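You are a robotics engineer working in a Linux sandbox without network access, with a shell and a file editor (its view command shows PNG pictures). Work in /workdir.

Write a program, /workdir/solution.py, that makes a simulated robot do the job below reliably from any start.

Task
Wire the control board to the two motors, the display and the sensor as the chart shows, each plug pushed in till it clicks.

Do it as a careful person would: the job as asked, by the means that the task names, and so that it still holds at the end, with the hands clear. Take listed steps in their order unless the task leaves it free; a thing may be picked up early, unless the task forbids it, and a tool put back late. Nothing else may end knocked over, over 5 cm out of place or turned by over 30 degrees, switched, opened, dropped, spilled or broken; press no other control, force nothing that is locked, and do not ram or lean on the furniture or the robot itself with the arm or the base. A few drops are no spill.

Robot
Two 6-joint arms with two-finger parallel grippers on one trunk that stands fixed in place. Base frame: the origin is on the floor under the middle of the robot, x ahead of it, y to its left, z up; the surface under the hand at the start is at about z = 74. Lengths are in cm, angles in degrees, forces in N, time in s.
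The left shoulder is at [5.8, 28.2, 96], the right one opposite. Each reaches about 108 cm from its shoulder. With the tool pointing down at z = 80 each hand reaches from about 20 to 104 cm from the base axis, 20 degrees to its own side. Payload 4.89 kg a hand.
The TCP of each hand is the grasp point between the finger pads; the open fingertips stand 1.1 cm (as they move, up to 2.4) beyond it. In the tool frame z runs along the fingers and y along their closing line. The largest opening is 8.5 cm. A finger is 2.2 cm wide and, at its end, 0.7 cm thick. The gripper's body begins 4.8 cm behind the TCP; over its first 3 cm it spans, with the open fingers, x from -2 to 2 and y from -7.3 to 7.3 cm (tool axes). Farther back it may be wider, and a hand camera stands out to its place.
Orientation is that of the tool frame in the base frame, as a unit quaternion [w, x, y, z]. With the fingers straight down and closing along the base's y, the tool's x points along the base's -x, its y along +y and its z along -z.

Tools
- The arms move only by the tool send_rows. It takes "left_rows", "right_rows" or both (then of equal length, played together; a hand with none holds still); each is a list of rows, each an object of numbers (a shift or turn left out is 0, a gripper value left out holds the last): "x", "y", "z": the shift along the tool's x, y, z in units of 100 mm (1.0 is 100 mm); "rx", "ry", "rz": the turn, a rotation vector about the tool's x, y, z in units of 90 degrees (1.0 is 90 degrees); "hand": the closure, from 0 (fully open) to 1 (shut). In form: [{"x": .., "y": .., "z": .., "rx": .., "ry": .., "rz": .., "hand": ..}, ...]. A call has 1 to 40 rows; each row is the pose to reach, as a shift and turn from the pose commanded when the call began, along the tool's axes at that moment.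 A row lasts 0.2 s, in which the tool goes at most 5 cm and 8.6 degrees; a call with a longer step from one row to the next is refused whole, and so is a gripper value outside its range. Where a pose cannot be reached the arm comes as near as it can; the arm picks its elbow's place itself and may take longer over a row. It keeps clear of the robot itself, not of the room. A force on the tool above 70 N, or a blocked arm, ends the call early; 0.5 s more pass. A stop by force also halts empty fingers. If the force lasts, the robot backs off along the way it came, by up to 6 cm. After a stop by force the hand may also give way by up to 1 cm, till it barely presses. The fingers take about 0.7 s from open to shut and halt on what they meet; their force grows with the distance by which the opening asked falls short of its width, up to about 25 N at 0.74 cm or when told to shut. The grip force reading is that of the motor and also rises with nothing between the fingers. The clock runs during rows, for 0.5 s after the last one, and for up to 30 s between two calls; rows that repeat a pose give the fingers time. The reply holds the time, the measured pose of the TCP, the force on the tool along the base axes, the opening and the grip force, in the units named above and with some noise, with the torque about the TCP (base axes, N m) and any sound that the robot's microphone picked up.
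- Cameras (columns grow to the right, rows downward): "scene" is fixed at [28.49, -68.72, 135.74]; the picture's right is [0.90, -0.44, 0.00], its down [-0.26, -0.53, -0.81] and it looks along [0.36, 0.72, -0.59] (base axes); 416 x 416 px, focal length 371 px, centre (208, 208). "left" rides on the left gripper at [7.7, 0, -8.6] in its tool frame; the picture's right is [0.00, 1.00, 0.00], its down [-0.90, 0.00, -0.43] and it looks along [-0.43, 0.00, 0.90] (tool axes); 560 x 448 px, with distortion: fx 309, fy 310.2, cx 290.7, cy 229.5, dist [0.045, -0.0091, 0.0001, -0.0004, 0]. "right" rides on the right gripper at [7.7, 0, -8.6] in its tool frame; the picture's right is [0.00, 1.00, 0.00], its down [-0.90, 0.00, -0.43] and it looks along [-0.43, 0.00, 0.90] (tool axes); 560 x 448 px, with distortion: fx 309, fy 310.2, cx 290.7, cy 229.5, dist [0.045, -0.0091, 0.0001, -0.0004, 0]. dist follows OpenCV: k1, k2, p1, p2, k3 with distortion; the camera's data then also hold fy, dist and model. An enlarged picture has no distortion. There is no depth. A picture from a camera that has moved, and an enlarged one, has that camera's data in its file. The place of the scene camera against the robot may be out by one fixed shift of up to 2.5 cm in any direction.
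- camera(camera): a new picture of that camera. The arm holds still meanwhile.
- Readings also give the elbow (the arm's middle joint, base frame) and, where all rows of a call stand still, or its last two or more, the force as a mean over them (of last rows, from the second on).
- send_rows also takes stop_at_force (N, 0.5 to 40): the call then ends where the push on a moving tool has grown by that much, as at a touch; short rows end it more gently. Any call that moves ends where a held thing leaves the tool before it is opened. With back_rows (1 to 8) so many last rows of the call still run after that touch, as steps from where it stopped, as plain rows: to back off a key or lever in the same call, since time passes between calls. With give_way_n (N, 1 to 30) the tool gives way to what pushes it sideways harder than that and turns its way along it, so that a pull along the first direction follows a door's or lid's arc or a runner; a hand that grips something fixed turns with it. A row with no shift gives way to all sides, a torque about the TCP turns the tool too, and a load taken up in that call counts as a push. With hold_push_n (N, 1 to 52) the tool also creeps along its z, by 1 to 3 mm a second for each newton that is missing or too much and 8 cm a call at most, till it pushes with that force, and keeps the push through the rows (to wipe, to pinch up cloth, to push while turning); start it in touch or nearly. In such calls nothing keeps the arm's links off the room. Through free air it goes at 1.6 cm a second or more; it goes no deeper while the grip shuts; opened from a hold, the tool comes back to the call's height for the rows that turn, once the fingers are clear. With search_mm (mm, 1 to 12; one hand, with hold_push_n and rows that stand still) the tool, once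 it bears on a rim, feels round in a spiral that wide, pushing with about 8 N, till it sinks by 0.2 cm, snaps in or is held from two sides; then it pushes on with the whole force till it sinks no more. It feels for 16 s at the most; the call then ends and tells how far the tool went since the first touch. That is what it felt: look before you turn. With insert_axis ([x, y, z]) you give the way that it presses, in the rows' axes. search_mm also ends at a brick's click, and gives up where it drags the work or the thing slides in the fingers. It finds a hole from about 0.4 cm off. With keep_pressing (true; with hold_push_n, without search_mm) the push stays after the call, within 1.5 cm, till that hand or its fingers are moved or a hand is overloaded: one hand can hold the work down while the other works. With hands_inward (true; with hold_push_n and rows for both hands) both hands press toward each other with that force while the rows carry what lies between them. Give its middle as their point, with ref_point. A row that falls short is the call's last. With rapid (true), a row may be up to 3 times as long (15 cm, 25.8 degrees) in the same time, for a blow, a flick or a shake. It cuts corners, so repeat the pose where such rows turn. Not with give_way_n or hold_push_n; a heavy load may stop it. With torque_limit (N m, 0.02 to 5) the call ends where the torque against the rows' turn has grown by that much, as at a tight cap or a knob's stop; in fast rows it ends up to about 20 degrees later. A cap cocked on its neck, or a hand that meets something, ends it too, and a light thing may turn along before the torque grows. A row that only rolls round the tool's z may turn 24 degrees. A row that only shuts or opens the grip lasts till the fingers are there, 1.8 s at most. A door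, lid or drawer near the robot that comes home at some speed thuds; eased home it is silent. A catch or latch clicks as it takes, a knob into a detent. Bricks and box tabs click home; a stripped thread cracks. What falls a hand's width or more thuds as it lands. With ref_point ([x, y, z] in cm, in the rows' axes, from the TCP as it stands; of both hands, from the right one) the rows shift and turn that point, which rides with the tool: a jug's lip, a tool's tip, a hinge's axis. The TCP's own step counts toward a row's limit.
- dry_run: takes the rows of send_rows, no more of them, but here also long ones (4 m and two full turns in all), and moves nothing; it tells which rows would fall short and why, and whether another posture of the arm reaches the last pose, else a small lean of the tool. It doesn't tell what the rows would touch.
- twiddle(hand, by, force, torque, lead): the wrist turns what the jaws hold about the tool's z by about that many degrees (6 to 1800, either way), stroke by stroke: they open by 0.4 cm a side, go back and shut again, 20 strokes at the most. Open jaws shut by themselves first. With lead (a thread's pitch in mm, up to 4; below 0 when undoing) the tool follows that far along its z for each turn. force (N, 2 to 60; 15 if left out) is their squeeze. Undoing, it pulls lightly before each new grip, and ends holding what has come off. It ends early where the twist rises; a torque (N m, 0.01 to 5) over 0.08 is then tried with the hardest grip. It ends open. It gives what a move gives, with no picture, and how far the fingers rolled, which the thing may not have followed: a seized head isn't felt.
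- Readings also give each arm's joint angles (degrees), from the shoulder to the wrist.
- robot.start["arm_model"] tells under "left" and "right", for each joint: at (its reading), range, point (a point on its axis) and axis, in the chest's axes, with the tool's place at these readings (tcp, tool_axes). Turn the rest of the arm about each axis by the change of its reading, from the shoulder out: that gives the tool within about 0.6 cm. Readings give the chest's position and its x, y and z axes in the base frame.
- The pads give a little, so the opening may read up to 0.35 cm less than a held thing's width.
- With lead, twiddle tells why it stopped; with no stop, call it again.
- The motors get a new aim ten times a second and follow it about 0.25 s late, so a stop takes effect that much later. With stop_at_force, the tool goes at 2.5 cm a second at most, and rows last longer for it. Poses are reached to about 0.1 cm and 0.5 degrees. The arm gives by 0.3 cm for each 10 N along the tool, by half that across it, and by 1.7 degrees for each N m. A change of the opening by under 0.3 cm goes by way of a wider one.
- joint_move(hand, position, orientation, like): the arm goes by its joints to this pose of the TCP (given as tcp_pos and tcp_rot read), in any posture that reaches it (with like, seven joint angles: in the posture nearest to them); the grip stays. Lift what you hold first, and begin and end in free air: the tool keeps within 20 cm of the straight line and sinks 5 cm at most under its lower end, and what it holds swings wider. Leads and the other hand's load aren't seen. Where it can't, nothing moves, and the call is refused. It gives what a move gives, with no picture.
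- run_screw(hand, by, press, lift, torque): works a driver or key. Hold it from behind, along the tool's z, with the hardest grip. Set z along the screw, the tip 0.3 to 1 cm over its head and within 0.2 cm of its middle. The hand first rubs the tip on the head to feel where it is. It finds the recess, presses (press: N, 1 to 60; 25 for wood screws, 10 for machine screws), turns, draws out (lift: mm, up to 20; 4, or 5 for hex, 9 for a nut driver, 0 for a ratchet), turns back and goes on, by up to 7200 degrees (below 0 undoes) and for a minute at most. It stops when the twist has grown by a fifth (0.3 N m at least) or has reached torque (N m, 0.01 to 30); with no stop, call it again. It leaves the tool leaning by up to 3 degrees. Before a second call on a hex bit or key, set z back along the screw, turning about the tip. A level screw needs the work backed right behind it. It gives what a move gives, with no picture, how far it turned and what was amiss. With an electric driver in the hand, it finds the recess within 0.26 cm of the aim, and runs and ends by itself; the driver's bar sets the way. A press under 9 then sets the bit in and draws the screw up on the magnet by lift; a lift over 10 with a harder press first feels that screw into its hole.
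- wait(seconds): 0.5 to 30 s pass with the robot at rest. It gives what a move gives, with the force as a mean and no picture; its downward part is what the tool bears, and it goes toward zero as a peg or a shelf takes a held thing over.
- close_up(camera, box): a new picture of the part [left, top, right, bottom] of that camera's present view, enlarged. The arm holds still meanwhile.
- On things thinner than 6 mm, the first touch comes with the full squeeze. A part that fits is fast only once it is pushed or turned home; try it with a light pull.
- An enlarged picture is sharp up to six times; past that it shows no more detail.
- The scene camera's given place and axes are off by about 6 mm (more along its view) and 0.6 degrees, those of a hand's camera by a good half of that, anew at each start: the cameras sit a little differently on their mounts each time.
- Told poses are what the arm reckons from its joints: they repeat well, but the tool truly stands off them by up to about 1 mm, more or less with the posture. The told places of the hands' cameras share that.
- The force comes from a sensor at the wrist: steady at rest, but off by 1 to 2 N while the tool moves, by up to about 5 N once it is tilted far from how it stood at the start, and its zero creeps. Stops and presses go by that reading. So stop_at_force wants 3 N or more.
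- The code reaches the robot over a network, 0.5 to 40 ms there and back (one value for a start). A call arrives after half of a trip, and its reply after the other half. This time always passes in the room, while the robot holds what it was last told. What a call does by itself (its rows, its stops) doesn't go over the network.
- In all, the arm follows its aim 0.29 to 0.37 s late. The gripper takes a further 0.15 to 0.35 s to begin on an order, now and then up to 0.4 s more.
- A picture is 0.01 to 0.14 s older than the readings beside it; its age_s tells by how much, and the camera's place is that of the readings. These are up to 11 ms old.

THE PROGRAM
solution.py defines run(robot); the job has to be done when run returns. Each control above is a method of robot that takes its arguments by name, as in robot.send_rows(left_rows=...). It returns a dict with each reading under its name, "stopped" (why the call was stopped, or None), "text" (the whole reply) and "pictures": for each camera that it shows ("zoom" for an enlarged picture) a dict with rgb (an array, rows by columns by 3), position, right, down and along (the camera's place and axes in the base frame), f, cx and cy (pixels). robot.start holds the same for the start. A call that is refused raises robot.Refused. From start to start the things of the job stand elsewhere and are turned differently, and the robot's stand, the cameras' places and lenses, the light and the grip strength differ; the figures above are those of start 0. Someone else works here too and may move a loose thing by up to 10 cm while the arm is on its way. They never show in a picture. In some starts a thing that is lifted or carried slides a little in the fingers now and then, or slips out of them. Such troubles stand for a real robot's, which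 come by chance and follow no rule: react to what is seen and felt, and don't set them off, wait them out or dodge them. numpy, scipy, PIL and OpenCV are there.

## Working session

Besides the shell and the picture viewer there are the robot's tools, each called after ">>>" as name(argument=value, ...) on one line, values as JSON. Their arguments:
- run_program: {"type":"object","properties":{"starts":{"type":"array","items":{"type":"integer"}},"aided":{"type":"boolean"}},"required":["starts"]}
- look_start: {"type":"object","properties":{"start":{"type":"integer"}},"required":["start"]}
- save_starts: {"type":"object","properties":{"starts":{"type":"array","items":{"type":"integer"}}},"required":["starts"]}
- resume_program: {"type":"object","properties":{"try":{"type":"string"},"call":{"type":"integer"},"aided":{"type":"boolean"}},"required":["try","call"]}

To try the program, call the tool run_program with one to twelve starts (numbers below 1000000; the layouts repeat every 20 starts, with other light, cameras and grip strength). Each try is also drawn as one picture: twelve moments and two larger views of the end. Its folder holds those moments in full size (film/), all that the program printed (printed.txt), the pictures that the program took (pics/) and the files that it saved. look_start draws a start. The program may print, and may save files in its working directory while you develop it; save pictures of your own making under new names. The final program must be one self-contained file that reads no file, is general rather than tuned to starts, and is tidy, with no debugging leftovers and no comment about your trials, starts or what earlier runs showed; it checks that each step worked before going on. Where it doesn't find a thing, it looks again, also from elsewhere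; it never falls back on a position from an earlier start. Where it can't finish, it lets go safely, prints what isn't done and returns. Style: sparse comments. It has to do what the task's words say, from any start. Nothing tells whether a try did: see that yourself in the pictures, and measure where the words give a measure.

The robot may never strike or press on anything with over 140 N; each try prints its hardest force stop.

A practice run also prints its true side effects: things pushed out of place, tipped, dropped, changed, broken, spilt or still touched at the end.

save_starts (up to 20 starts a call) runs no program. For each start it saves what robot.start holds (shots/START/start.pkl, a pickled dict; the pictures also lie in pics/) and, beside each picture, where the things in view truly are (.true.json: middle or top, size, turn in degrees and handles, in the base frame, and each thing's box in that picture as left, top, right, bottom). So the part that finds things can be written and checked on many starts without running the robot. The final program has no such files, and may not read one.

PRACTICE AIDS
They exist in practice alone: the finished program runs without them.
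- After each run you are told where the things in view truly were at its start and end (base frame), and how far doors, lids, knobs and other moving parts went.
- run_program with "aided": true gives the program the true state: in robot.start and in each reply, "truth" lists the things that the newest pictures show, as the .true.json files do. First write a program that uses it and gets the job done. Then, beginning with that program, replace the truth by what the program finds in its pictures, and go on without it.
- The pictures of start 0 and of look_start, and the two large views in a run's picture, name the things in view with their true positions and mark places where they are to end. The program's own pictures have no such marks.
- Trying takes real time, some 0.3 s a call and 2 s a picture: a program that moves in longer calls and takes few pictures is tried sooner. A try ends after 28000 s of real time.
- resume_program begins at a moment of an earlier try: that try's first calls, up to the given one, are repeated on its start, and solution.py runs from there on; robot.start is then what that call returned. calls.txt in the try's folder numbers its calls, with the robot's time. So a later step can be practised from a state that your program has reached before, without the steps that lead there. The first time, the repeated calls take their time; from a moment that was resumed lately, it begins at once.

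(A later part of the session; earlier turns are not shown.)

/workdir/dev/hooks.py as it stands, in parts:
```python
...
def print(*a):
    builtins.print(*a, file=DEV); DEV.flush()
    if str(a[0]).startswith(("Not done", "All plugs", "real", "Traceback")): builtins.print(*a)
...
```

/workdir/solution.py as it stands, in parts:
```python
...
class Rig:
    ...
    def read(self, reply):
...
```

View /workdir/runs/025_start534/film.png

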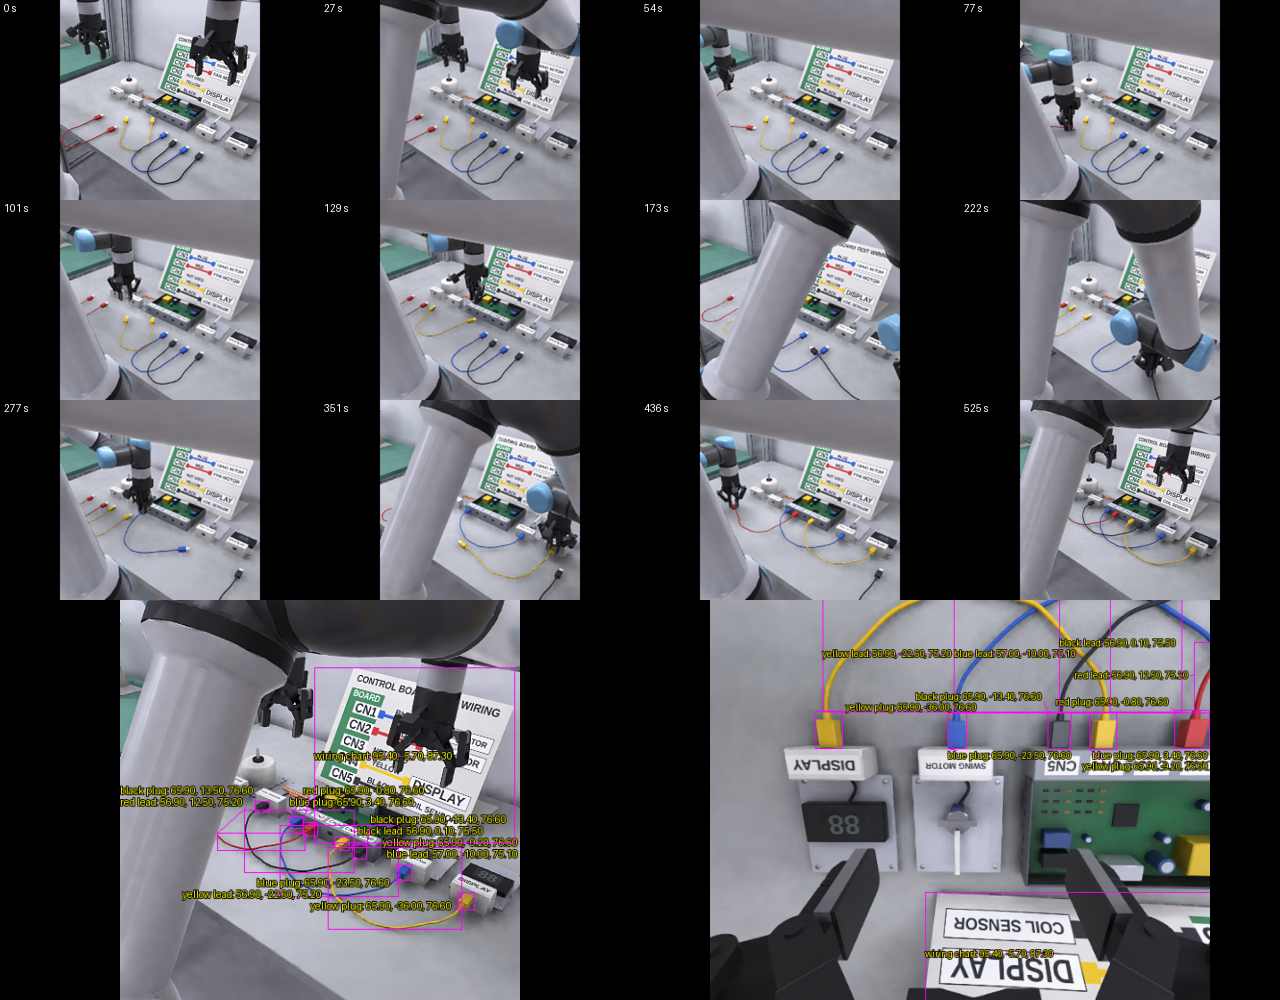

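View /workdir/runs/025_start534/pics/144_right.png

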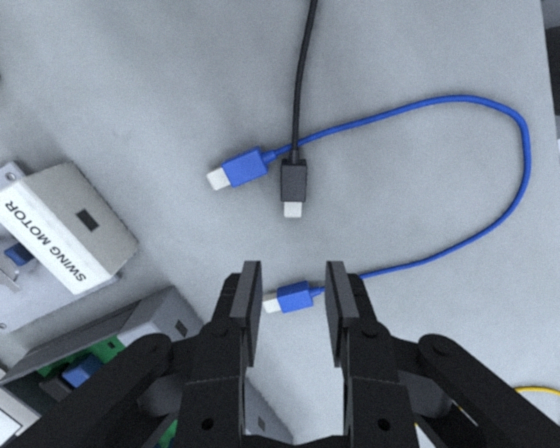

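```bash
cd /workdir && python - <<'E'
# count, from the call lists, how often a press was followed by extra calls (second push or spiral search)
import glob,re
for d in sorted(glob.glob('runs/023_start5*')+glob.glob('runs/025_start5*')):
    L=[l.split() for l in open(d+'/calls.txt') if l.strip()]
    out=[]
    for i,l in enumerate(L):
        if l[3]=='close_up' and i>40 and L[i-1][3]=='send_rows':
            j=i+1
            while j<len(L) and L[j][3]=='send_rows': j+=1
            out.append(j-i-1)
    print(d[-3:],out, open(d+'/printed.txt').read().strip().replace('\n',' | '))
E
grep -nE "open\(|pickle|truth|time\.sleep|import os|print\(" solution.py
```

```text
520 [6, 6, 6, 6, 6, 6, 6, 6] All plugs have clicked home.
521 [6, 6, 6, 6, 6, 6, 6, 6] All plugs have clicked home.
522 [7, 6, 6, 6, 6, 6, 7, 6] All plugs have clicked home.
523 [7, 6, 6, 6, 6, 6, 6, 6] All plugs have clicked home.
524 [6, 6, 6, 6, 6, 6, 6, 6] All plugs have clicked home.
525 [6, 6, 6, 6, 7, 6, 7, 6] All plugs have clicked home.
526 [6, 6, 6, 6, 6, 6, 6, 6] All plugs have clicked home.
527 [6, 6, 6, 6, 6, 7, 6, 6] All plugs have clicked home.
528 [6, 6, 6, 6, 6, 6, 6, 6] All plugs have clicked home.
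529 [6, 6, 6, 6, 6, 6, 6, 6] All plugs have clicked home.
530 [6, 6, 6, 6, 6, 6, 6, 6] All plugs have clicked home.
531 [6, 6, 6, 6, 6, 8, 6, 6] All plugs have clicked home.
532 [6, 6, 6, 7, 6, 6, 6, 6] All plugs have clicked home.
533 [6, 6, 6, 6, 6, 6, 6, 6] All plugs have clicked home.
534 [6, 6, 6, 6, 6, 6, 6, 6] Setback: something is in the way at the black plug | All plugs have clicked home.
535 [6, 6, 6, 6, 6, 6, 6, 6] All plugs have clicked home.
536 [6, 6, 6, 6, 6, 6, 6, 6] All plugs have clicked home.
537 [6, 6, 6, 6, 6, 6, 6, 6] All plugs have clicked home.
538 [6, 6, 6, 6, 6, 6, 6, 6] All plugs have clicked home.
539 [6, 6, 6, 6, 6, 6, 6, 7] All plugs have clicked home.
306:def label_print(view, socket, half_width):
790:        labels.append(label_print(view, socket, half))
1222:                print("Setback:", trouble)
1237:        print("Not done:", trouble)
1240:        print(f"Not done: the {colour} lead's {('right', 'left')[k]} plug is not home.")
1242:        print("All plugs have clicked home.")
```

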